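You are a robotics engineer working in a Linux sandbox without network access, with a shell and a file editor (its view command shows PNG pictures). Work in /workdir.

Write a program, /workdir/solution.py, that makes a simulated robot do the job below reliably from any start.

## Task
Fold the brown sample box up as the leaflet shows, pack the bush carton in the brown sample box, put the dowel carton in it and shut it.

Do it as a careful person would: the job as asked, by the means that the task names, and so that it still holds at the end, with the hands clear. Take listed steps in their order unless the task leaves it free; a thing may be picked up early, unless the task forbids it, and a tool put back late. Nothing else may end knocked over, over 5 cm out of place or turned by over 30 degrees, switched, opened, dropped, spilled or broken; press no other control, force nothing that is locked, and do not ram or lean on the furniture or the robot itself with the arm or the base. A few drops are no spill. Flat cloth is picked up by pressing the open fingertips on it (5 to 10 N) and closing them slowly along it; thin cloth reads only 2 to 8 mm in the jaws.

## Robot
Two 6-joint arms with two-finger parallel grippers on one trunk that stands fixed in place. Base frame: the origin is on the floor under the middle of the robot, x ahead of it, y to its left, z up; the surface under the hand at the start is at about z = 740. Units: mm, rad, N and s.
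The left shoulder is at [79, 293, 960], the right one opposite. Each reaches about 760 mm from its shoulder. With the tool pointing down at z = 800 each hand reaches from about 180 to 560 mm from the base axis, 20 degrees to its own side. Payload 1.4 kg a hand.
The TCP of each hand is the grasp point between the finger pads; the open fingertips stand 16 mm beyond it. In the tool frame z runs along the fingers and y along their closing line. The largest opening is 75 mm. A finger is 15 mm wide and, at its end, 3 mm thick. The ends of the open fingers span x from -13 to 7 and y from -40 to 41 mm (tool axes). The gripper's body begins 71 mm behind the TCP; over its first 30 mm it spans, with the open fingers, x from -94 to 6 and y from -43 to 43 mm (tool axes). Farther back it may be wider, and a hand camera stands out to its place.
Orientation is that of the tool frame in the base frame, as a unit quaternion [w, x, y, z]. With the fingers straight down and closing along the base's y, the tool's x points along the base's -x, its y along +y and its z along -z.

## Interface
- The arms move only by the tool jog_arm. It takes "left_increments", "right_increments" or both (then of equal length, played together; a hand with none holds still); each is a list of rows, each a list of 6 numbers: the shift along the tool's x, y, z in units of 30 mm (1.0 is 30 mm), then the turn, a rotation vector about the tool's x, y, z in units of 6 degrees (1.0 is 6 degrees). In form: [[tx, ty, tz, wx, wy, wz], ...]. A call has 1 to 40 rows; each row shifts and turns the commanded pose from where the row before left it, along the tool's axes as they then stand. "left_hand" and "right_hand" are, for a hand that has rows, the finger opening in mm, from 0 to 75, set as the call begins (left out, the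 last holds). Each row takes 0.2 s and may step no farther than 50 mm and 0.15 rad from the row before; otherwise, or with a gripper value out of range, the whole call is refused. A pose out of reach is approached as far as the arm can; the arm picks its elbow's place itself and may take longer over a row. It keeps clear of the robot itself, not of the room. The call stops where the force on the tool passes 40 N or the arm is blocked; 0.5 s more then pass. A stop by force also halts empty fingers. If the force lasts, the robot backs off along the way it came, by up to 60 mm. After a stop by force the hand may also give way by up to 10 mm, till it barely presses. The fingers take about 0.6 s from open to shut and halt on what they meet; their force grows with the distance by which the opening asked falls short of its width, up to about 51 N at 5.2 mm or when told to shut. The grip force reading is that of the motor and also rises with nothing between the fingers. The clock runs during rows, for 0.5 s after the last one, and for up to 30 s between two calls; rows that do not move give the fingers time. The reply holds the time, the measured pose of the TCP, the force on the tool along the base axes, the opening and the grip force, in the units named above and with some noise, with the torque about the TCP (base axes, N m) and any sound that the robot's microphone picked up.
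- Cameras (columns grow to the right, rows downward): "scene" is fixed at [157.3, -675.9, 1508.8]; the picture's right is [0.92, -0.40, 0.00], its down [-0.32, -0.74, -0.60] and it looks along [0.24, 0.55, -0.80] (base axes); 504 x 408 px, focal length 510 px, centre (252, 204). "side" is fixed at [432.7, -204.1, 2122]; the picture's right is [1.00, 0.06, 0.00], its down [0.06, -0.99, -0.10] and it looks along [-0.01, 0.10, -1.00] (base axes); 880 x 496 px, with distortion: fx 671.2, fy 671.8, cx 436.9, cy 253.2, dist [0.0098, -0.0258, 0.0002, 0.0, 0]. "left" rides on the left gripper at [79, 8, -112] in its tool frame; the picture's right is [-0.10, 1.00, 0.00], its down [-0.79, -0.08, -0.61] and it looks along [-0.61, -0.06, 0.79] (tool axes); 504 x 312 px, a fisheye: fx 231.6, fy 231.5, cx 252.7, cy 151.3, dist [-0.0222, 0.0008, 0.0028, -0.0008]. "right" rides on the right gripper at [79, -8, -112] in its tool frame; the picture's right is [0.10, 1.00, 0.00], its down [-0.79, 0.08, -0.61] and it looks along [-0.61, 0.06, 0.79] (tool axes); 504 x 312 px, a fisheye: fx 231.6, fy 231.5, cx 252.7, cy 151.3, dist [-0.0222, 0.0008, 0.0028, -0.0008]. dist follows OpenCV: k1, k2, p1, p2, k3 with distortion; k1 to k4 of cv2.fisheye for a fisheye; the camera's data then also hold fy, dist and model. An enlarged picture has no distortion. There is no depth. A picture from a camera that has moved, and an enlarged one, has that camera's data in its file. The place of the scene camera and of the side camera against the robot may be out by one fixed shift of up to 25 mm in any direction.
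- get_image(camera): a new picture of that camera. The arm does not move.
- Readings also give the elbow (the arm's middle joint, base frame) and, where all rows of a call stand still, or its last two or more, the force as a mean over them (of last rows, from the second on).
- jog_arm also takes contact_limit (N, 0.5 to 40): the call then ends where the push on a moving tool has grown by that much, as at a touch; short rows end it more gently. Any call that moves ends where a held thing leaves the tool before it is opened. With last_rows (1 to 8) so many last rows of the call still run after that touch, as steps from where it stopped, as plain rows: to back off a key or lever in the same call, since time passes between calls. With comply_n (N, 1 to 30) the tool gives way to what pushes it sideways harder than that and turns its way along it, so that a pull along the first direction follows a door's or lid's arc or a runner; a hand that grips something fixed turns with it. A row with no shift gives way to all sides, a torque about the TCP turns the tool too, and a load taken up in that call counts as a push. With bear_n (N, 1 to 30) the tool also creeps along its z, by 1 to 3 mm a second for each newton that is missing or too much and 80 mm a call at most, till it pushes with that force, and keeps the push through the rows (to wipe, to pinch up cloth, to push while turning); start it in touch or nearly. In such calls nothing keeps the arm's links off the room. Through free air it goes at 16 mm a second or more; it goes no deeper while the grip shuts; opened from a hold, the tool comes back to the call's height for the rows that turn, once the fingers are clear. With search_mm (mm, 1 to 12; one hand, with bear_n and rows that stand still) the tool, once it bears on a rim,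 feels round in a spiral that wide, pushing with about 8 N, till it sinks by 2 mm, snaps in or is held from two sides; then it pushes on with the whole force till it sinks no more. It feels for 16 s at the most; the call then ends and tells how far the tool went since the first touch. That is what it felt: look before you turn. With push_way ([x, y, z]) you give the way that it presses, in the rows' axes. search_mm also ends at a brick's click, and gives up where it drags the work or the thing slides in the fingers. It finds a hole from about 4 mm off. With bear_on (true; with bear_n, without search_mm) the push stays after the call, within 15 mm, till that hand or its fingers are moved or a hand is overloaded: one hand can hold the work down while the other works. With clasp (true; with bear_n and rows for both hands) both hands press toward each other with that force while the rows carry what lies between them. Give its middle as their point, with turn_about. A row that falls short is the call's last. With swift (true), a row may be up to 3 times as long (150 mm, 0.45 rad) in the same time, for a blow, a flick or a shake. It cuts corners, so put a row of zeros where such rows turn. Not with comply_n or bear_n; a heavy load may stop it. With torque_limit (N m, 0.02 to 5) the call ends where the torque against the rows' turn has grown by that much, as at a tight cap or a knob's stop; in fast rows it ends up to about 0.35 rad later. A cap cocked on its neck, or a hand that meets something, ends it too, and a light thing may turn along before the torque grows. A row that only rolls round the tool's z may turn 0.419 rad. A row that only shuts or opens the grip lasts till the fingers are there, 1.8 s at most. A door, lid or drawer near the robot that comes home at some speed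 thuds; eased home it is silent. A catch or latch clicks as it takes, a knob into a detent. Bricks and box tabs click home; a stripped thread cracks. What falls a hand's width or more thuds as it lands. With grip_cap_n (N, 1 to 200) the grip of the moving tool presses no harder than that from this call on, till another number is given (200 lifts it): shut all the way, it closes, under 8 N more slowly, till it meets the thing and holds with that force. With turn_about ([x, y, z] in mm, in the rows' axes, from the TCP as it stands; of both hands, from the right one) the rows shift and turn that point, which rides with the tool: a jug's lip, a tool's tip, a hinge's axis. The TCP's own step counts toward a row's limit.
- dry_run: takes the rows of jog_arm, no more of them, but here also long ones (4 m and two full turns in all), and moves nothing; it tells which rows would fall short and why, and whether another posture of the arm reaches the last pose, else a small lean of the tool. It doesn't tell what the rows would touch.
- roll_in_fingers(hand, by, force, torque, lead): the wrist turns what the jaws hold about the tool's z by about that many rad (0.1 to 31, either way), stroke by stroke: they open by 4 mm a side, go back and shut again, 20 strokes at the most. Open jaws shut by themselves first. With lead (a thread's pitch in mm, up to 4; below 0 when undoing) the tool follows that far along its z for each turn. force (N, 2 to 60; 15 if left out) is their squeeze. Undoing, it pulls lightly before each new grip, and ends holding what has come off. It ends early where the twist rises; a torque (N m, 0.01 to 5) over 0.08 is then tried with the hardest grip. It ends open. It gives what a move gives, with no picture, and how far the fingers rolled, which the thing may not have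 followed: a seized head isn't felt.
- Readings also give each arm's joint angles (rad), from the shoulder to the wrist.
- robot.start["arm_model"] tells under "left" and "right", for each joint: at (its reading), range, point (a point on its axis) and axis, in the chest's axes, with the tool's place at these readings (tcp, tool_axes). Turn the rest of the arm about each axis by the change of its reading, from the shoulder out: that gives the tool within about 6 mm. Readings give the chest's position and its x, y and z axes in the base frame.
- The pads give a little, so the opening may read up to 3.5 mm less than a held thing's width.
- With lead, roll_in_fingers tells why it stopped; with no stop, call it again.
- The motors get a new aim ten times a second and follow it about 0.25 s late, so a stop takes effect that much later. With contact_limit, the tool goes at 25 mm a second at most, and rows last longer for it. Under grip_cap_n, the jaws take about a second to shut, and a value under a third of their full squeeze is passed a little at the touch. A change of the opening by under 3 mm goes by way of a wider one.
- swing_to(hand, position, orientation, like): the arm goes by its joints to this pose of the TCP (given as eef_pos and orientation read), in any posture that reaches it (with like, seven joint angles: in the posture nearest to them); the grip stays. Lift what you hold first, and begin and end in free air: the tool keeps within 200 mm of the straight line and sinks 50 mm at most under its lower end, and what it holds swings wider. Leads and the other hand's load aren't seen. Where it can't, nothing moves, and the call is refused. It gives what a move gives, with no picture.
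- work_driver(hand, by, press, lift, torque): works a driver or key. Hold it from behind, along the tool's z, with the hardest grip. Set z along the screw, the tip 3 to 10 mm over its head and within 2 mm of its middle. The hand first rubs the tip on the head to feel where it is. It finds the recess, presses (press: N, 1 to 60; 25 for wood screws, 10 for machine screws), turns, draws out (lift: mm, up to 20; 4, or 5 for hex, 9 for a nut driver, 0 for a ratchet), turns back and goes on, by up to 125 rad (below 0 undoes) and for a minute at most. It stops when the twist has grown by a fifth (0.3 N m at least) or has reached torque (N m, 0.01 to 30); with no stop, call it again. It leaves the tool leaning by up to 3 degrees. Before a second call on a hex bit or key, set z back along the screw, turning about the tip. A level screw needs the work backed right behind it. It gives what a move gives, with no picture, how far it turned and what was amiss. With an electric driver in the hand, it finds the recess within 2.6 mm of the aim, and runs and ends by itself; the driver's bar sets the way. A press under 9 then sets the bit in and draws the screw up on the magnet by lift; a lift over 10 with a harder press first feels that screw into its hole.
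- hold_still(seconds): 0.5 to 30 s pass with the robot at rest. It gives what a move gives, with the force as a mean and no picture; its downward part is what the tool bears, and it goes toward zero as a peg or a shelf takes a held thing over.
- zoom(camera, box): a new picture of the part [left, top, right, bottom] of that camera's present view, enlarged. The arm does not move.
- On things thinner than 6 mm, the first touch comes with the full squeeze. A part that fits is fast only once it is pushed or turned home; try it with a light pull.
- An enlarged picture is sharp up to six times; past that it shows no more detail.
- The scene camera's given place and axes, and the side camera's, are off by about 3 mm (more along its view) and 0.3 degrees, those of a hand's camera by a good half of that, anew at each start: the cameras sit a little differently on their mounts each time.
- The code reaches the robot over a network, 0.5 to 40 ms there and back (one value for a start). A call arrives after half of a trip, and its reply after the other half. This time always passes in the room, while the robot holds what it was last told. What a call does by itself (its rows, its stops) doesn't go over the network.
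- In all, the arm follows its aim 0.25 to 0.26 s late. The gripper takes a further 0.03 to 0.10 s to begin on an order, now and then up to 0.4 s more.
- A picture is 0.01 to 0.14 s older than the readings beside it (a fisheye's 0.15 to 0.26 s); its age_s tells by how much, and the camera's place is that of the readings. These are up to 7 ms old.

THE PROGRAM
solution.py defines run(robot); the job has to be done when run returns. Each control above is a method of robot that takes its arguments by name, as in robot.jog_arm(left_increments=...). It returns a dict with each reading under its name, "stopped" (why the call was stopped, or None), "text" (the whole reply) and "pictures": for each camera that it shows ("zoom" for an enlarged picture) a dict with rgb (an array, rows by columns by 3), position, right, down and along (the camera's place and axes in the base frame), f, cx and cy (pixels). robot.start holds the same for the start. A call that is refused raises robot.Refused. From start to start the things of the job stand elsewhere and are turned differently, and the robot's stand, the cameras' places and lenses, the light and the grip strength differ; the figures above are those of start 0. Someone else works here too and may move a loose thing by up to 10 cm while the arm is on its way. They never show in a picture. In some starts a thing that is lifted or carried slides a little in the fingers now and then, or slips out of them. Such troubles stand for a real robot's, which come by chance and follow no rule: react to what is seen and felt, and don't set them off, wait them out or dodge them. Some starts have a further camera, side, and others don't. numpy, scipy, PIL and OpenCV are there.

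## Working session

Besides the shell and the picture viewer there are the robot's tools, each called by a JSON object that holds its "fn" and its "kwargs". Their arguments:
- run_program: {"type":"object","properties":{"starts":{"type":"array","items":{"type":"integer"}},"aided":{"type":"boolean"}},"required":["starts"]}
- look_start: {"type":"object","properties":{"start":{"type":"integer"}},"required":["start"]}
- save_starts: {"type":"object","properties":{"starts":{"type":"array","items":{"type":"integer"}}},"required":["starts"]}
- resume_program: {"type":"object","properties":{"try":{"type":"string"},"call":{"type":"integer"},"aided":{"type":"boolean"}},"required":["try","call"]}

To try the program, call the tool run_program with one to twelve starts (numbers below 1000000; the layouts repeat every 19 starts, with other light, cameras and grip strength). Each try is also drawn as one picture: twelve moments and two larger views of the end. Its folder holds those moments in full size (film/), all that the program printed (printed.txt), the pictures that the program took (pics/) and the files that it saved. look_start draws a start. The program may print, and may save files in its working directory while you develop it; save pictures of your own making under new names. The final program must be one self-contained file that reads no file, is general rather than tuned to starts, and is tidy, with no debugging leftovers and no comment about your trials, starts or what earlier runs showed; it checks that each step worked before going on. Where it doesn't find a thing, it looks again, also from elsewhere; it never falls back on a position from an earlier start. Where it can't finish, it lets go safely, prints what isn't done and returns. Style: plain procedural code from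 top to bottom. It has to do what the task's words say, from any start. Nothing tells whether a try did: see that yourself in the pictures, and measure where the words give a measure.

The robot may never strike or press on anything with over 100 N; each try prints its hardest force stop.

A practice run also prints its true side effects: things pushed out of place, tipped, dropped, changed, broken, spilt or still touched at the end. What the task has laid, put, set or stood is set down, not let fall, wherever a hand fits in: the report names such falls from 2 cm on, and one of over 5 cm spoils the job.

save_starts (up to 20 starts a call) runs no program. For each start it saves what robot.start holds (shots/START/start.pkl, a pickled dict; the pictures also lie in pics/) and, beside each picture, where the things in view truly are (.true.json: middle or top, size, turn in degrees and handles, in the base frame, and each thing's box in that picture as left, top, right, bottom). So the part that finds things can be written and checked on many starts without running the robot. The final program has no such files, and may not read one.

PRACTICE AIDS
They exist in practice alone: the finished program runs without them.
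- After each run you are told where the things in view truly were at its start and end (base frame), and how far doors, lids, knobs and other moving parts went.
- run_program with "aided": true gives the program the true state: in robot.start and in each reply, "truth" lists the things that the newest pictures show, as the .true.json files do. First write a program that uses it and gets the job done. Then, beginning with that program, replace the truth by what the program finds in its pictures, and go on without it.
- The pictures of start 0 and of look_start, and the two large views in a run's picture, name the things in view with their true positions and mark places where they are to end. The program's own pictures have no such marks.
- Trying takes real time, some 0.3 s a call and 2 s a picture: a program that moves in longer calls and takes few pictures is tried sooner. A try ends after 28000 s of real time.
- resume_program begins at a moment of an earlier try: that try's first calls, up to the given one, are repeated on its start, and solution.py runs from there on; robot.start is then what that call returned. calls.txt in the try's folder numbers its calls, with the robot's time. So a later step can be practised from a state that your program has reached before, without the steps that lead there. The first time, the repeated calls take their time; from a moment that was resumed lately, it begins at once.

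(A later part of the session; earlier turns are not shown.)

```bash
cd /workdir/dev; wc -l parts/*.py; cat parts/e_shut.py; cat parts/z_run.py
```

```text
  433 parts/a_base.py
  239 parts/b_vision.py
  359 parts/c_setup.py
  321 parts/d_fold.py
  217 parts/e_shut.py
   40 parts/z_run.py
 1609 total
# ---------------------------------------------------------------- packing and shutting

def poke(y, z, roll, offset, force=(0, 0)):
    """Over the box's middle line, the hand rolled toward the front. The point that lies offset mm toward the front
    from between the fingertips is at (y, z), and exerts the force along y and z."""
    box, tip = on_table(*S.place), (0, offset, 16)
    return push(box @ at(facing(0, 0, roll), (0, y, z), tip), box[:3, :3] @ (0, *force), tip)


def behind_lid(back, lid, lean=45, out=115):
    """Closed fingertips on the lid's outside, so far out from its crease, with the hinges at these angles."""
    return poke(*apply(panel_frames({'back': back, 'lid': lid})['lid'], (0, 131.7 + out, 0))[1:], -lean, 3)


def on_flap(back, lid, flap):
    """(y, z) of the spot on the flap's outside on which a fingertip pushes."""
    return apply(panel_frames({'back': back, 'lid': lid, 'flap': flap})['flap'], (0, 274.8 + 27, 0))[1:]


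def see_box(*unsure):
    """Look at the folded box from over its front, with the left hand."""
    rest('right')
    travel({'left': poke(-110, 125, 15, 0)[0]}, {'left': 75}, still=1)
    if not look('left', *unsure):
        overlook(*unsure)
        rest('right')


def lift_lid():
    """Hold the floor down, pinch the flap, and lift the lid by it till the back wall's crease has given way."""
    start, flap = S.angles['back'], S.angles['flap']

    def pinch(back, out=22):
        frame = panel_frames({'back': back, 'flap': flap})['flap']
        return poke(*apply(frame, (0, 274.8 + out, 1.5))[1:], back + flap - 90, 0)
    travel({'right': pinch(start, 85)[0]}, {'right': 28})
    hold_down('left', poke(15, 2, 20, 0)[0], 14)
    move({'right': pinch(start)}, step=12)
    fingers('right', 0, 20)
    if reading('right', 'width') > 1:
        move({'right': [pinch(back) for back in np.linspace(start + 8, 50, 6)]}, step=15)
        wait(3)
        S.angles['back'] = springs_back_to(48)
        move({'right': [pinch(40), pinch(30), pinch(S.angles['back'])]}, step=15)
    fingers('right', 30, FULL_GRIP)
    move({'right': pinch(S.angles['back'], 85)})
    lift_off('left')


def push_back_up():
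    """Hold the floor down, slip the other hand under the lid, and push the back wall upright."""
    travel({'right': poke(335, 110, -45, 3)[0]}, {'right': 0})
    hold_down('left', poke(-10, 2, 20, 0)[0], 14)
    move({'right': [poke(320, 30, -45, 3), poke(255, 25, -45, 3)]}, step=20)
    move({'right': [behind_lid(back, 0, 45, 125) for back in (25, 35, 45)] + [behind_lid(back, 0) for back in (55, 65, 75)]
          + [behind_lid(85, 0, 40), behind_lid(90, 12, 35)]}, step=15)
    wait(7)
    move({'right': [behind_lid(back, 0) for back in (80, 70, 60, 50, 40)] + [poke(290, 110, -45, 3)]})
    lift_off('left')
    S.angles['back'] = springs_back_to(80)


def raise_back():
    for _ in range(8):
        if not attempt(see_box, 'back'):
            continue
        if S.angles['back'] > 33:
            return True
        if near_station(LID_STATION, 22, 6):
            attempt(push_back_up if S.angles['back'] > 13 else lift_lid)
        else:
            bring_to(LID_STATION)
    return False


def slot_in_box(x, y=-2):
    return place_of(on_table(*S.place) @ pose(spin(z=90), (x, y, 0)))


def reach_in_box(name):
    """How far the carton reaches toward the box's walls; 1 where it would begin to hinder the wings or the flap."""
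    corners = (np.indices((2, 2, 1)).reshape(3, -1).T - (0.5, 0.5, 0)) * CARTONS[name]
    corners = apply(inv(on_table(*S.place)) @ on_table(*S.cartons[name]), corners)
    return abs((corners[:, :2] - (0, 6)) / (81, 65)).max()


def put_in(name, x):
    """Take a carton up, look at the box once more, and set the carton down in it, x from its middle."""
    if not holding('left'):
        options = [(way_to_carry('left', (S.cartons[name], slot_in_box(x) + (0, 0, turn)), (0, -8, 8)), turn)
                   for turn in (0, 180)]
        (way, spare), turn = max(options, key=lambda option: (min(option[0][1], 3), -abs(option[0][0][1])))
        if spare < 0:
            if near_station(LID_STATION, 10, 4):
                move_carton(name)
            else:
                bring_to(LID_STATION, 10, 4)
                rest('right')
            return False
        S.carry = way, np.array([0, 0, turn])
        if not pick('left', name, way, 3 if reach_in_box(name) < 1.3 else 0):
            return False
    way, turn = S.carry
    move({'left': raised(S.goal['left'][0], TABLE + 100 - S.goal['left'][0][2, 3])})
    travel({'left': over_carton(slot_in_box(x, -45) + turn, way, 100)}, still=1)
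    if holding('left') and not look('left'):
        overlook()
        rest('right')
    travel({'left': over_carton(slot_in_box(x) + turn, way, 80)})
    if not holding('left'):
        seek_carton(name)
        return False
    set_down('left', name, slot_in_box(x) + turn, way, 3)
    return see_carton('left', name, S.goal['left'][0]) and reach_in_box(name) < 1


def pack(name, x):
    for _ in range(8):
        if attempt(put_in, name, x):
            return True
    return False


def pack_bush():
    return pack('bush', -35)


def pack_dowel():
    return pack('dowel', 35)


def swing_lid():
    """The left hand keeps the box from sliding while the right pushes the lid more than half shut, and holds it."""
    back, lid = S.angles['back'], S.angles['lid']
    travel({'right': poke(300, 130, -45, 3)[0], 'left': poke(-110, 70, 50, 0)[0]}, {hand: 0 for hand in HANDS})
    move({'left': [poke(-92, 50, 50, 0), poke(-80, 49, 50, 0)]}, step=10)
    move({'right': [behind_lid(a, lid) for a in np.linspace(back - 15, 85, 6)] + [behind_lid(90, max(12, lid), 35)]
          + [behind_lid(90, a, 40 - a / 4, 100) for a in (25, 40) if a > lid] + [behind_lid(90, 55, 26, 100)]}, step=15)
    move({'left': [poke(-150, 60, 50, 0), poke(-140, 170, 25, 22.5)], 'right': behind_lid(90, 55, 45, 85)})
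    S.angles.update(back=90, lid=54)


def stand_behind():
    """Anchor the right fingertips on the table behind the back wall. The box will come to rest against them."""
    travel({'right': poke(70, 150, -45, 3)[0]}, {'right': 0})
    travel({'right': poke(99, 90, -18, 0)[0]})
    move({'right': poke(86, 14, -18, 0)}, step=15, still=1)
    trim('right')
    move({'right': [poke(82, 6, -18, 0), poke(82, 1, -18, 0, (0, -14))]}, step=5)
    box = on_table(*S.place)
    S.place = place_of(box @ pose(p=(0, apply(inv(box) @ where('right'), TIP)[1] - 82, 0)))


def fold_flap_in(start):
    """Push the flap toward the lid's crease till it points behind the front wall, and lower it there.
    It is folded no farther than it must be, since only its spring will keep the lid shut."""
    def fold(lid, flap):
        p = on_flap(85, lid, flap)
        y, z = ((81.3, 56.5) - p) / np.linalg.norm((81.3, 56.5) - p)
        force = 0.075 * max(0, flap - start)
        move({'left': poke(*p, 25, 22.5, (force * y + z, force * z - y))}, step=8)
        trim('left', 0.8)
    for lid, flap in ((62, start + 10), (63, 74), (64, 86), (67, 97)):
        fold(lid, flap)
    for more in (0, 8, 16):
        for lid, flap in ((72, 104), (76, 106), (80, 102)):
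            fold(lid, flap + more)
        if apply(inv(on_table(*S.place)) @ where('left'), (0, 22.5, 16))[2] < 71:
            return
        S.bias['left'] = np.zeros(6)
    raise RuntimeError('the flap does not go in')


def tuck_lid():
    """One left fingertip folds the flap in behind the front wall; the other then presses the lid down."""
    if S.angles['back'] < 75 or S.angles['lid'] < 45:
        swing_lid()
    travel({'left': poke(-140, 170, 25, 22.5)[0]}, {'left': 45}, still=1)
    if not look('left', 'lid', 'flap'):
        raise RuntimeError('the box is not where it should be')
    back, lid, flap = S.angles['back'], S.angles['lid'], np.clip(S.angles['flap'], 30, 62)
    move({'left': poke(*on_flap(back, lid, flap) + (-3, 15), 25, 22.5)})
    move({'left': poke(*on_flap(back, lid + 3, flap + 7), 25, 22.5, (0, -1.5))}, step=8)
    stand_behind()
    fold_flap_in(flap)
    move({'left': poke(-19, 78, 14, -22.5, (2, -3))}, step=5, turn=3.5)
    S.bias['left'] = np.zeros(6)
    move({'left': [poke(y, z, roll, -22.5, (0, -force)) for y, z, roll, force in
                   ((-22, 70, 3, 3), (-25, 63, -6, 4), (-26, 57, -12, 6))]}, step=6, turn=3.5)
    wait(10)
    lift_off('right')
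    S.bias['right'] = np.zeros(6)
    move({'left': [poke(-26, 58, -12, -22.5, (0, -2)), poke(-26, 66, -12, -22.5)]}, step=3)
    move({'left': poke(-26, 130, -12, -22.5)}, step=15)
    S.angles.update(back=90, lid=91, flap=88)


def press_lid():
    hold_down('left', poke(-45, 57, 0, 0)[0], 6)
    wait(8)
    lift_off('left')
    S.angles.update(back=90, lid=91)


def shut_box():
    for _ in range(9):
        if not attempt(see_box, 'lid', 'back', 'lid'):
            continue
        if S.angles['back'] > 80 and S.angles['lid'] > 85:
            return True
        if S.angles['back'] > 80 and S.angles['lid'] > 76:
            attempt(press_lid)
        elif near_station(LID_STATION, 45, 10):
            attempt(tuck_lid)
        else:
            bring_to(LID_STATION)
    return False
# ---------------------------------------------------------------- the job

STEPS = ((find_blank, 'find the flat box'),
         (park_cartons, 'move the cartons out of the way'),
         (lay_out_blank, 'lay the flat box out'),
         (fold_sides, 'raise the sides'),
         (fold_ears, 'fold the ears in'),
         (fold_front, 'roll the front wall over and lock it'),
         (crease_lid, 'crease the wings and the flap'),
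         (raise_back, 'raise the back wall'),
         (pack_bush, 'pack the bush carton'),
         (pack_dowel, 'pack the dowel carton'),
         (shut_box, 'shut the lid'))


def begin(robot):
    S.robot, S.reply, S.start = robot, robot.start, {key: robot.start[key] for key in ('arm_model', 'chest position')}
    S.grey, S.angles, S.held = {}, dict.fromkeys(PANELS, 0), dict.fromkeys(HANDS)
    load_arms(1)


def put_back(hand):
    """Set a carton that is still in the fingers down where it was taken from."""
    name, way, floor = S.held[hand], *S.taken
    travel({hand: over_carton(S.cartons[name], way, 85)})
    set_down(hand, name, S.cartons[name], way, floor)


def run(robot):
    begin(robot)
    for number, (step, _) in enumerate(STEPS):
        if not attempt(step):
            print('Not done:', '; '.join(words for _, words in STEPS[number:]))
            break
    else:
        print('The box is folded, packed and shut.')
    for hand in HANDS:
        if holding(hand):
            attempt(put_back, hand)
        attempt(rest, hand)
```

```bash
cd /workdir/dev; cat parts/a_base.py; cat wrap.py; cat mock3.py
```

```text
"""Fold the brown sample box, pack the bush carton and the dowel carton in it, and shut it.

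Lengths are in mm, forces in N, hinge and tool angles in degrees, joint angles in rad.
The box frame lies on the table under the middle of the base: +y toward the lid, +x toward the robot.
The steps are written for a lid that points to the robot's right. If it points to the left, readings
and orders are mirrored (S.side = -1), so that the hands swap their parts.
"""
import re
from itertools import accumulate
from types import SimpleNamespace

import cv2
import numpy as np
from scipy.optimize import least_squares
from scipy.spatial.transform import Rotation

S = SimpleNamespace()
TABLE = 740
HANDS = ('left', 'right')
OTHER = {'left': 'right', 'right': 'left'}
JOINTS = [0, 1, 3, 4, 5, 6]
STIFFNESS = np.array([80, 80, 80, 10, 10, 10.0])
TIP = (0, 0, 16)
FULL_GRIP = 200

# Spread of an arm's errors: joint zeros, place of its foot, sag, place and turn of its camera.
ARM_SPREAD = np.r_[[.015] * 3, [.045] * 3, [15] * 3, .0003, .001, .001, [.005] * 3, [1.5] * 3, [.003] * 3]

CARTONS = {'bush': (85, 48, 17), 'dowel': (75, 46, 17)}
SIDE = np.array([(91.5, -73.8), (146.8, -73.8), (146.8, 73.8), (91.5, 73.8)])
EAR = np.array([(94.6, 73.3), (144.8, 73.3), (144.8, 112.5), (135, 133.2), (94.6, 133.2)])
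WING = np.array([(87, 138.2), (93.5, 139.8), (100.5, 143.3), (109, 150), (117, 158.3), (126, 172.5),
                 (134.2, 189.5), (134.2, 249.6), (87, 268.3)])


def whole(half):
    """The outline whose half at +x is given."""
    return np.r_[half, np.array(half)[::-1] * (-1, 1)]


# The blank. name: (panel it hangs on, point on the crease, direction of the crease, outline)
PANELS = {
    'base': (None, (0, 0), (1, 0), whole([(91.5, -76.5), (91.5, 76.5)])),
    'near side': ('base', (91.5, 0), (0, -1), SIDE),
    'far side': ('base', (-91.5, 0), (0, 1), SIDE[::-1] * (-1, 1)),
    'near front ear': ('near side', (0, -73.3), (-1, 0), EAR[::-1] * (1, -1)),
    'far front ear': ('far side', (0, -73.3), (-1, 0), -EAR),
    'near back ear': ('near side', (0, 73.3), (1, 0), EAR),
    'far back ear': ('far side', (0, 73.3), (1, 0), EAR[::-1] * (-1, 1)),
    'front': ('base', (0, -76.5), (-1, 0), whole([(92.8, -132.2), (92.8, -76.5)])),
    'top': ('front', (0, -131.5), (-1, 0), whole([(88.7, -138.4), (88.7, -131.5)])),
    'inner': ('top', (0, -138.4), (-1, 0), whole([(33, -192.1), (34.7, -195), (65.8, -195), (67.5, -192.1),
                                                  (86, -192.1), (88.6, -138.4)])),
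    'back': ('base', (0, 76.5), (1, 0), whole([(91.5, 76.5), (91.5, 132.2)])),
    'lid': ('back', (0, 131.7), (1, 0), whole([(87.7, 131.7), (87.7, 275)])),
    'near wing': ('lid', (87, 0), (0, -1), WING),
    'far wing': ('lid', (-87, 0), (0, 1), WING[::-1] * (-1, 1)),
    'flap': ('lid', (0, 274.8), (1, 0), whole([(82.3, 274.8), (70.3, 321.5)])),
}


# ---------------------------------------------------------------- geometry

def pose(R=np.eye(3), p=(0, 0, 0)):
    T = np.eye(4)
    T[:3, :3], T[:3, 3] = R, p
    return T


def rot(vector):
    return cv2.Rodrigues(np.asarray(vector, float))[0]


def spin(x=0, y=0, z=0):
    return rot(np.radians([x, y, z]))


def rotvec(R):
    v = np.array([R[2, 1] - R[1, 2], R[0, 2] - R[2, 0], R[1, 0] - R[0, 1]]) / 2
    sine = np.linalg.norm(v)
    return v * np.arctan2(sine, (R[0, 0] + R[1, 1] + R[2, 2] - 1) / 2) / max(sine, 1e-12)


def inv(T):
    return pose(T[:3, :3].T, -T[:3, :3].T @ T[:3, 3])


def apply(T, points):
    return np.asarray(points, float) @ T[:3, :3].T + T[:3, 3]


def difference(A, B):
    """Shift and turn from pose A to pose B, in the axes of A."""
    D = inv(A) @ B
    return np.r_[D[:3, 3], rotvec(D[:3, :3])]


def between(A, B, t):
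    d = difference(A, B) * t
    return A @ pose(rot(d[3:]), d[:3])


def raised(T, height):
    return pose(p=(0, 0, height)) @ T


def on_table(x, y, yaw):
    return pose(spin(z=yaw), (x, y, TABLE))


def place_of(T):
    return np.array([T[0, 3], T[1, 3], np.degrees(np.arctan2(T[1, 0], T[0, 0])) % 360])


def hinge(axis, point, degrees):
    R = rot(np.radians(degrees) * np.asarray(axis))
    return pose(R, point - R @ point)


def panel_frames(angles):
    frames = {None: np.eye(4)}
    for name, (parent, point, axis, _) in PANELS.items():
        frames[name] = frames[parent]
        if angles.get(name):
            frames[name] = frames[parent] @ hinge((*axis, 0), (*point, 1.5), angles[name])
    return frames


def facing(azimuth, pitch=0, roll=0):
    """Fingers down and the camera toward this azimuth; with pitch > 0 the fingertips lead that way."""
    return spin(z=azimuth) @ spin(y=-pitch) @ spin(x=roll) @ np.diag([1, -1, -1])


def at(R, point, tip=TIP):
    """The tool pose that brings this point of the tool to that place."""
    return pose(R, point - R @ tip)


def push(T, force=(0, 0, 0), tip=TIP):
    """A waypoint: a tool pose, and the force (base axes) to exert at a point of the tool."""
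    return T, np.r_[force, np.cross(T[:3, :3] @ tip, force) / 1000]


# ---------------------------------------------------------------- the arms

def real(hand):
    return hand if S.side > 0 else OTHER[hand]


def mirrored(T):
    M = np.diag([1, S.side, 1, 1])
    return M @ T @ M


def reading(hand, name):
    return S.reply[f'{real(hand)}_{name}']


def read_pose(hand):
    R = Rotation.from_quat(np.roll(reading(hand, 'orientation'), -1)).as_matrix()
    return mirrored(pose(R, reading(hand, 'eef_pos')))


def load_arms(side):
    S.side = side
    S.arm, S.error, S.command, S.goal, S.joints, S.bias, S.settled = ({} for _ in range(7))
    for hand in HANDS:
        model = S.start['arm_model'][real(hand)]
        chest = np.array(S.start['chest position'])
        points = (np.array(model['point'])[JOINTS] + chest) * (1, side, 1)
        axes = np.array(model['axis'])[JOINTS] * (side, 1, side)
        axes /= np.linalg.norm(axes, axis=1, keepdims=True)
        twists = np.zeros((6, 4, 4))
        twists[:, :3, :3] = np.cross(np.eye(3), axes[:, None])
        twists[:, :3, 3] = np.cross(points, axes)
        u, _, vt = np.linalg.svd(np.array(model['tool_axes']).T)
        low, high = np.array(model['range'])[JOINTS].T
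        S.arm[hand] = SimpleNamespace(at=np.array(model['at'])[JOINTS], low=low, high=high, points=points,
                                      axes=axes, twists=twists, tool=mirrored(pose(u @ vt, model['tcp'] + chest)))
        S.error[hand] = np.zeros(21)
        restart(hand)


def forward(hand, q):
    """Tool pose, points on the joint axes, and the axes, by the robot's own model."""
    arm = S.arm[hand]
    d = (q - arm.at)[:, None, None]
    steps = np.eye(4) + np.sin(d) * arm.twists + (1 - np.cos(d)) * (arm.twists @ arm.twists)
    F = np.array(list(accumulate(steps, np.matmul)))
    R = F[:, :3, :3]
    return F[-1] @ arm.tool, (R @ arm.points[..., None])[..., 0] + F[:, :3, 3], (R @ arm.axes[..., None])[..., 0]


def jacobian(T, points, axes):
    return np.c_[np.cross(axes, T[:3, 3] - points), axes].T


def inverse(hand, goal, q):
    arm = S.arm[hand]
    weight = np.array([1, 1, 1, 200, 200, 200])
    for _ in range(40):
        T, points, axes = forward(hand, q)
        miss = weight * np.r_[goal[:3, 3] - T[:3, 3], rotvec(goal[:3, :3] @ T[:3, :3].T)]
        if np.linalg.norm(miss) < 0.05:
            break
        J = weight[:, None] * jacobian(T, points, axes)
        d = np.linalg.solve(J.T @ J + 25 * np.eye(6), J.T @ miss)
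        q = q + d * min(1, 0.5 / abs(d).max())
        q[[2, 4]] = np.clip(q, arm.low, arm.high)[[2, 4]]
        q[5] = (q[5] + np.pi) % (2 * np.pi) - np.pi
    return q, np.linalg.norm(miss)


def gravity(hand, q):
    """The torque that the arm's own weight puts on each joint."""
    T, points, axes = forward(hand, q)
    centres = np.r_[(points[1:5] + points[2:]) / 2, [apply(T, (-40, 0, -90))]]
    weights = np.triu(np.ones((6, 5)), -1) * (1.47, 0.98, 0.47, 0.4, 0.55) * 9.81
    lever = weights @ centres - weights.sum(1, keepdims=True) * points
    return (lever[:, 0] * axes[:, 1] - lever[:, 1] * axes[:, 0]) / 1000


def true_pose(hand, q, error=None):
    """Where the tool really is at these joint readings."""
    e = S.error[hand] if error is None else error
    return pose(p=e[6:9]) @ forward(hand, q + e[:6] + e[9:15] * gravity(hand, q))[0]


def solve(hand, goal, q):
    """Joint readings at which the tool really is at the goal, and by how much it falls short."""
    e, arm = S.error[hand], S.arm[hand]
    q, miss = inverse(hand, pose(p=-e[6:9]) @ goal, q + e[:6])
    q = q - e[:6] - e[9:15] * gravity(hand, q - e[:6])
    return q, miss + 200 * abs(q - np.clip(q, arm.low, arm.high)).sum()


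def read_joints(hand):
    return inverse(hand, read_pose(hand), np.array(reading(hand, 'joint angles'))[JOINTS])[0]


def where(hand):
    return true_pose(hand, read_joints(hand))


def restart(hand):
    """Go on from the measured pose, as the robot does after a stop."""
    S.command[hand], S.joints[hand] = read_pose(hand), read_joints(hand)
    S.goal[hand], S.bias[hand], S.settled[hand] = push(where(hand)), np.zeros(6), 0


def settle(hand):
    """The robot's commanded pose is not told, but in free air the readings scatter round it."""
    S.settled[hand] += 1
    S.command[hand] = between(S.command[hand], read_pose(hand), max(1 / S.settled[hand], 0.15))


def give(hand, q, wrench):
    """How far beyond q the soft joints must be sent so that the tool exerts this wrench."""
    return jacobian(*forward(hand, q)).T @ (wrench / (1000, 1000, 1000, 1, 1, 1)) / STIFFNESS


def trim(hand, share=1.0):
    """Add what the joints still lack to the orders that follow."""
    S.bias[hand] = S.bias[hand] + share * (S.joints[hand] - read_joints(hand))


def pieces(A, B, step, turn):
    d = difference(A, B)
    return int(np.ceil(max(1, np.linalg.norm(d[:3]) / step, np.degrees(np.linalg.norm(d[3:])) / turn)))


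def waypoints(path):
    return [w if isinstance(w, tuple) else push(w) for w in (path if isinstance(path, list) else [path])]


def refined(hand, path, step, turn):
    (A, a), rows = S.goal[hand], []
    for B, b in waypoints(path):
        n = max(pieces(A, B, step, turn), int(np.ceil(np.linalg.norm((b - a)[:3]) / 2)))
        rows += [(between(A, B, t), a + (b - a) * t) for t in np.arange(1, n + 1) / n]
        A, a = B, b
    return rows


def plan_rows(ways, slack):
    """For each row: its waypoint's number, and each hand's increments, command and joints."""
    rows, command, joints = [], dict(S.command), dict(S.joints)
    for k, goals in enumerate(zip(*ways.values())):
        aims = {}
        for hand, (T, wrench) in zip(ways, goals):
            joints[hand], miss = solve(hand, T, joints[hand])
            if miss > slack:
                raise RuntimeError(f'the {real(hand)} hand cannot reach its goal')
            q = joints[hand] + give(hand, joints[hand], wrench) + S.bias[hand]
            aims[hand] = forward(hand, np.clip(q, S.arm[hand].low + 0.01, S.arm[hand].high - 0.01))[0]
        for left in range(max(pieces(command[hand], aims[hand], 48, 8.4) for hand in ways), 0, -1):
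            row = {}
            for hand in ways:
                T = between(command[hand], aims[hand], 1 / left)
                d = difference(mirrored(command[hand]), mirrored(T))
                row[hand] = (np.r_[d[:3] / 30, np.degrees(d[3:]) / 6].tolist(), T, joints[hand])
                command[hand] = T
            rows.append((k, row))
    return rows


def play(ways, options, slack):
    """Send the rows. Where the robot stops, return the waypoint's number and the reason."""
    rows = plan_rows(ways, slack)
    for first in range(0, len(rows), 40):
        part = rows[first:first + 40]
        orders = {f'{real(hand)}_increments': [row[hand][0] for _, row in part] for hand in ways}
        S.reply = S.robot.jog_arm(**orders, **options)
        k, row = part[-1]
        for hand in ways:
            (_, S.command[hand], S.joints[hand]), S.goal[hand] = row[hand], ways[hand][k]
        if S.reply['stopped']:
            number = re.search(r'row (\d+)', S.reply['stopped'])
            return part[min(int(number[1]), len(part)) - 1 if number else -1][0], S.reply['stopped']
        if 'out of reach' in S.reply['text']:
            return k, 'a row fell short'
    return None


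def take_stop(reason):
    """After a stop both arms go on from where they are. Card that slides in the fingers stops them harmlessly."""
    bias = dict(S.bias)
    for hand in HANDS:
        restart(hand)
    if 'left the tool' not in reason:
        raise RuntimeError(reason)
    S.bias = bias


def move(paths, grip=None, cap=None, step=25, turn=7, still=0, slack=3):
    """Move each hand through its waypoints; the fingers begin to move as the call begins."""
    ways = {hand: refined(hand, path, step, turn) for hand, path in paths.items()}
    options = {f'{real(hand)}_hand': float(np.clip(w, 0, 75)) for hand, w in (grip or {}).items()}
    if cap:
        options['grip_cap_n'] = cap
    for _ in range(4):
        n = max(map(len, ways.values())) + still
        ways = {hand: way + way[-1:] * (n - len(way)) for hand, way in ways.items()}
        stop = play(ways, options, slack)
        if not stop:
            return
        ways = {hand: ways[hand][stop[0]:] if hand in ways else [S.goal[hand]] for hand in HANDS}
        still = 0
        take_stop(stop[1])
    raise RuntimeError(stop[1])


def fingers(hand, width, cap=None):
    """Open or shut the fingers with the arms at rest."""
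    orders = {f'{real(hand)}_increments': [[0] * 6], f'{real(hand)}_hand': float(np.clip(width, 0, 75))}
    S.reply = S.robot.jog_arm(**orders, **({'grip_cap_n': cap} if cap else {}))
    if S.reply['stopped']:
        goals = dict(S.goal)
        take_stop(S.reply['stopped'])
        move(goals)


def wait(seconds):
    S.reply = S.robot.hold_still(seconds=seconds)


def travel(goals, grip=None, still=0):
    """Through free air by the joints, never under the straight line's height, with the grip cap lifted."""
    paths = {}
    for hand, goal in goals.items():
        q0, z0 = S.joints[hand], S.goal[hand][0][2, 3]
        q1 = solve(hand, goal, solve(hand, goal, q0)[0])[0]
        n = int(np.ceil(abs(q1 - q0).max() / 0.12))
        poses = [(true_pose(hand, q0 + (q1 - q0) * k / n), z0 + (goal[2, 3] - z0) * k / n) for k in range(1, n)]
        paths[hand] = [raised(T, max(0, z - T[2, 3])) for T, z in poses] + [goal]
    move(paths, grip, FULL_GRIP if grip else None, step=45, turn=8.2, still=still, slack=12)
    for hand in goals:
        settle(hand)


def homeward(hand, point):
    """The azimuth from this point to the hand's shoulder."""
    d = S.arm[hand].points[0] - point
    return np.degrees(np.arctan2(d[1], d[0]))


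def span(hand, point):
    return np.linalg.norm((S.arm[hand].points[0] - point)[:2])


def leaning(hand, point, lean, twist=0):
    """Fingertips on this point, the hand leaning toward its shoulder."""
    return at(facing(homeward(hand, point), -lean) @ spin(z=-twist), point)


def spheres(hand, q):
    """Centres and radii of spheres round the gripper's body, its camera and the arm."""
    T, points, _ = forward(hand, q)
    body = [(x, y, -86, 16) for x in (-79, -56, -32, -9) for y in (-28, 0, 28)]
    body += [(-45, 0, z, 32) for z in (-125, -145, -165)] + [(84, 0, -118, 22)]
    body = np.array(body + [(x, 0, -123, 10) for x in range(0, 70, 15)], float)
    links = np.r_[np.linspace(points[4], points[3], 4), np.linspace(points[3], points[2], 9)]
    return np.r_[apply(T, body[:, :3]), links], np.r_[body[:, 3], [42] * 4, [34] * 9]


def margin(hand, path, alone=False):
    """About how many mm there are to spare on these waypoints: to joint limits, robot, table and other hand."""
    arm, q, spare = S.arm[hand], S.joints[hand], []
    others, their_radii = spheres(OTHER[hand], S.joints[OTHER[hand]])
    for T, wrench in waypoints(path):
        q, miss = solve(hand, T, solve(hand, T, q)[0])
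        if miss > 1:
            return -100 - miss
        sent = q + give(hand, q, wrench)
        centres, radii = spheres(hand, sent)
        beside_trunk = abs(centres[:, 2] - 830) < 40 + radii
        spare += [200 * min(*(np.minimum(q, sent) - arm.low), *(arm.high - np.maximum(q, sent))) - 10,
                  np.min((centres[:, 0] - radii)[beside_trunk], initial=999) - 190]
        centres, radii = spheres(hand, q)
        spare.append((centres[:, 2] - radii).min() - TABLE + 5)
        if not alone:
            spare.append((np.linalg.norm(centres[:, None] - others, axis=2) - radii[:, None] - their_radii).min() - 28)
    return min(spare)


def choose(hand, path, options, enough=8, alone=False):
    """The first of the options whose path(*option) has enough margin, else the best; and that margin."""
    tried = []
    for option in options:
        tried.append((margin(hand, path(*option), alone), option))
        if tried[-1][0] >= enough:
            break
    return max(tried, key=lambda t: t[0])[::-1]
"""development wrapper: logs calls, pictures and state; not part of the final program"""
import sys,glob,copy,pickle,time,types,traceback,os
import numpy as np
np.set_printoptions(suppress=True,linewidth=220)
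def build():
    src='\n\n'.join(open(f).read().rstrip('\n')+'\n' for f in sorted(glob.glob('/workdir/dev/parts/*.py')))
    return src
def load(src=None,path='<sol>'):
    m=types.ModuleType('sol');exec(compile(src or build(),path,'exec'),m.__dict__);return m
NAMES={'right side':'near side','left side':'far side','right front ear':'near front ear','left front ear':'far front ear','right back ear':'near back ear','left back ear':'far back ear','front wall':'front','wall top':'top','inner wall':'inner','back wall':'back','lid':'lid','right lid wing':'near wing','left lid wing':'far wing','lid flap':'flap'}
def truth(t,side=1):
    """(place, angles, cartons, tilt) in the virtual world"""
    if not t: return None,{},{},0
    d={e['name']:e for e in t};ang={};P=[];Q=[]
    for k,n in NAMES.items():
        e=d.get('brown sample box '+k)
        if e is None: continue
        if side<0: n=n.replace('near','@').replace('far','near').replace('@','far')
        ang[n]=e['now']
        p={'near side':(91.5,0),'far side':(-91.5,0),'front':(0,-76.5),'back':(0,76.5)}.get(n)
        if p: P.append(p);Q.append(np.array(e['pivot'][:2])*(1,side))
    b=d.get('brown sample box');place=None
    if b: P.append((0,0));Q.append(np.array(b['centre'][:2])*(1,side))
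    if len(P)>1:
        P=np.array(P)@[1,1j];Q=np.array(Q)@[1,1j]
        y=np.angle(((Q-Q.mean())*np.conj(P-P.mean())).sum());c=Q.mean()-P.mean()*np.exp(1j*y)
        place=np.array([c.real,c.imag,np.degrees(y)%360])
    cart={n:np.array([e['centre'][0],side*e['centre'][1],side*e['yaw'],e['centre'][2],e.get('tilt',0)]) for n in ('bush','dowel') for e in [d.get(n+' carton')] if e}
    return place,ang,cart,(b or {}).get('tilt',0)
class Proxy:
    def __init__(s,robot,sol,n=0):
        s.r=robot;s.sol=sol;s.n=n;s.start=robot.start;s.Refused=robot.Refused;s.hist={};s.log=[];s.pics=[];s.marks={};s.truth=robot.start.get('truth');s.t=robot.start.get('time_s',0);s.tag=''
    def state(s): return {k:(v if k in('start','arm','sets') else copy.deepcopy(v)) for k,v in vars(s.sol.S).items() if k not in('robot','reply')}
    def __getattr__(s,name):
        def call(**a):
            S=s.sol.S;s.hist[s.n]=s.state()
            r=getattr(s.r,name)(**a);s.n+=1;s.t=r.get('time_s',s.t);s.truth=r.get('truth',s.truth)
            st=[f.name for f in traceback.extract_stack()[:-1] if f.filename.endswith('sol.py')]
            e=dict(n=s.n,name=name,args={k:(v if not k.endswith('ments') else len(v)) for k,v in a.items()},r={k:v for k,v in r.items() if k!='pictures'},stack=st,tag=s.tag)
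            s.log.append(e)
            for k,p in r.get('pictures',{}).items(): s.pics.append(dict(n=s.n,cam=a.get('camera'),pic=p,stack=st))
            extra=[l for l in r['text'].split('\n') if l and not l.startswith(('left_','right_','time_s','chest','left joints','right joints','stops so far','truth'))]
            if extra and name!='get_image' and name!='zoom': print(f'  [{s.n}] {st[-4:-2]}',' | '.join(extra)[:170])
            return r
        return call
    def save(s):
        s.hist[s.n]=s.state()
        pickle.dump(dict(hist=s.hist,log=s.log,pics=s.pics,marks=s.marks),open('dev.pkl','wb'))
def folder(run): return glob.glob(f'/workdir/runs/{run:03d}_*')[0]
def data(run): return pickle.load(open(folder(run)+'/dev.pkl','rb'))
def setup(robot):
    src=build();path=os.path.abspath('sol.py');open(path,'w').write(src);sol=load(src,path)
    return sol,Proxy(robot,sol)
def say(*a): print(*a,file=open('notes.txt','a'))
def instrument(m,P):
    """print what the program believes beside the truth"""
    S=m.S;look=m.look;choose=m.choose
    def short(n): return ''.join(w[0] for w in n.split()[:-1])+n.split()[-1][:4]
    def tr(): return truth(P.truth,S.side)
    def lk(h,*u):
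        t=time.time();ok=look(h,*u);p,a,c,tilt=tr()
        d='' if p is None else ' d'+str(((S.place-p+180)%360-180).round(1))
        say(f'{P.n} t{P.t:.0f} look {h[0]}',ok if not ok else '',S.place.round().astype(int),d,' '.join(f"{short(n)} {S.angles[n]:.0f}/{a.get(n,float('nan')):.0f}" for n in m.PANELS if n in u or (n in a and abs(a[n]-S.angles[n])>4)),f'tilt{tilt}'*(tilt>1))
        return ok
    m.look=lk
    sc=m.see_carton
    def see(h,name,hover):
        ok=sc(h,name,hover);c=tr()[2].get(name);p=S.cartons[name]
        say(f'{P.n} t{P.t:.0f} carton',name,h[0],ok,p.round().astype(int),'' if c is None else ((p-c[:3]+90)%180-90).round(1));return ok
    m.see_carton=see
    def ch(h,path,options,*a,**k):
        r=choose(h,path,options,*a,**k);who=traceback.extract_stack()[-2].name
        if not who.startswith('way_to') and (r[1]<5 or P.verbose): say('  choose',who,h[0],r[0],round(r[1]))
        return r
    m.choose=ch;P.verbose=False
class Abort(Exception): pass
def job(robot,steps,resume=None,extra=None,fails=2):
    """steps: names of step functions (or (name,args)); resume: (run, step name or call number)"""
    m,P=setup(robot);S=m.S;t0=time.time();instrument(m,P);m.P=P
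    try:
        if resume:
            d=data(resume[0],robot) ;n=d['marks'].get(resume[1],resume[1]);vars(S).update(copy.deepcopy(d['hist'][n] if n not in d.get('at',{}) else d['at'][n]))
            S.robot=P;S.reply=robot.start;P.n=n;P.hist={k:v for k,v in d['hist'].items() if k<=n};P.marks={k:v for k,v in d['marks'].items() if v<=n}
        else: m.begin(P)
        if extra: extra(m,P)
        rt=m.retreat;cnt=[0]
        def retreat():
            cnt[0]+=1
            if cnt[0]>fails: raise Abort()
            rt()
        m.retreat=retreat
        for name in steps:
            P.marks[name]=P.n
            ok=name(m,P) if callable(name) else m.attempt(getattr(m,name))
            if callable(name): del P.marks[name]
            p,a,c,_=truth(P.truth,S.side)
            print(f"== {getattr(name,'__name__',name)} {ok} call {P.n} t{P.t:.0f}",'' if p is None else p.round().astype(int))
            if ok is False: break
        print('wall',round(time.time()-t0),' '.join(f'{k}:{v:.0f}' for k,v in truth(P.truth,S.side)[1].items()))
    except Abort: print('ABORT',P.n)
    finally: P.save()
def data(run,robot=None):
    fs=glob.glob(f'/workdir/runs/{run:03d}_*') if isinstance(run,int) else glob.glob(f'/workdir/runs/{run}')
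    if len(fs)>1: fs=[f for f in fs if f.split('_')[-1]==os.getcwd().split('_')[-1]]
    return pickle.load(open(fs[0]+'/dev.pkl','rb'))
"""kinematic mock with faked vision: python3 mock3.py START step,step [place] [angles]"""
import sys,os,json,glob,numpy as np,traceback
sys.path.insert(0,'/workdir/dev')
import wrap,mock2
i=int(sys.argv[1]);steps=sys.argv[2].split(',');os.chdir('/tmp')
R=mock2.Mock(i);m,P=wrap.setup(R);S=m.S;wrap.instrument(m,P);P.verbose=True;m.begin(P)
p=np.load('/workdir/dev/true_poses.npy')[i];side=-1 if abs(p[2])<1 else 1;m.load_arms(side)
S.place=np.array([p[0],side*p[1],(np.degrees(p[2]) if side>0 else 180-np.degrees(p[2]))%360]);S.sets=[];S.cartons={}
for f in glob.glob(f'/workdir/shots/{i}/pics/*.true.json'):
    d=json.load(open(f))
    S.cartons.update({k:v[:3] for k,v in wrap.truth(d if isinstance(d,list) else d['things'],side)[2].items()})
if len(sys.argv)>3: S.place=np.array(eval(sys.argv[3]),float);S.cartons={'bush':np.array([310,250,0.]),'dowel':np.array([420,250,0.])}
if len(sys.argv)>4: S.angles.update(eval(sys.argv[4]))
m.look=lambda h,*u:True
m.find_carton=lambda v,name,*a:S.cartons[name].copy()
m.holding=lambda h:bool(S.held[h])
m.sightings=lambda V,p:[(v,0,0) for v in V]
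m.calibrate=lambda s:S.place
play=m.play
def pl(ways,o,sl):
    rows=m.plan_rows(ways,sl);w=(999,)
    for k,row in rows:
        q={h:row[h][2] if h in row else S.joints[h] for h in m.HANDS};(a,ra),(b,rb)=(m.spheres(h,q[h]) for h in m.HANDS)
        w=min(w,((np.linalg.norm(a[:,None]-b,axis=2)-ra[:,None]-rb).min()-25,'other'))
        for h in row:
            c,r=m.spheres(h,m.inverse(h,row[h][1],q[h])[0]);c0,_=m.spheres(h,q[h])
            w=min(w,(np.min((c[:,0]-r)[abs(c[:,2]-830)<40+r],initial=999)-185,'body',h),((c0[:,2]-r).min()-742,'table',h),(200*min(*(q[h]-S.arm[h].low),*(S.arm[h].high-q[h]))-5,'joint',h))
    if w[0]<0: print('  TIGHT',P.n+1,round(w[0]),w[1:],[f.name for f in traceback.extract_stack() if f.filename.endswith('sol.py')][-4:-1])
    return play(ways,o,sl)
m.play=pl
for n in os.environ.get('TRACE','').split(','):
    if n:
        def mk(f):
            def g(*a,**k):
                print('  ',f.__name__,[x.round() if isinstance(x,np.ndarray) and x.size<5 else x for x in a if not callable(x) and np.size(x)<5]);return f(*a,**k)
            g.__name__=f.__name__;return g
        setattr(m,n,mk(getattr(m,n)))
m.cage_front=(lambda f:lambda:f() or True)(m.cage_front)
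rf=m.roll_front
def roll_front(): rf();return True
m.roll_front=roll_front
rd=m.reading
def reading(h,n):
    who=traceback.extract_stack()[-2].name
    return 3 if (n=='width' and who=='lift_lid') else 9 if (n=='width' and who=='lock_front') else 10 if n=='gripper_force' else rd(h,n)
m.reading=reading
m.rest(*m.HANDS)
for s in steps: print(i,s,m.attempt(getattr(m,s)),'t',round(R.t),'calls',P.n,S.place.round())
```

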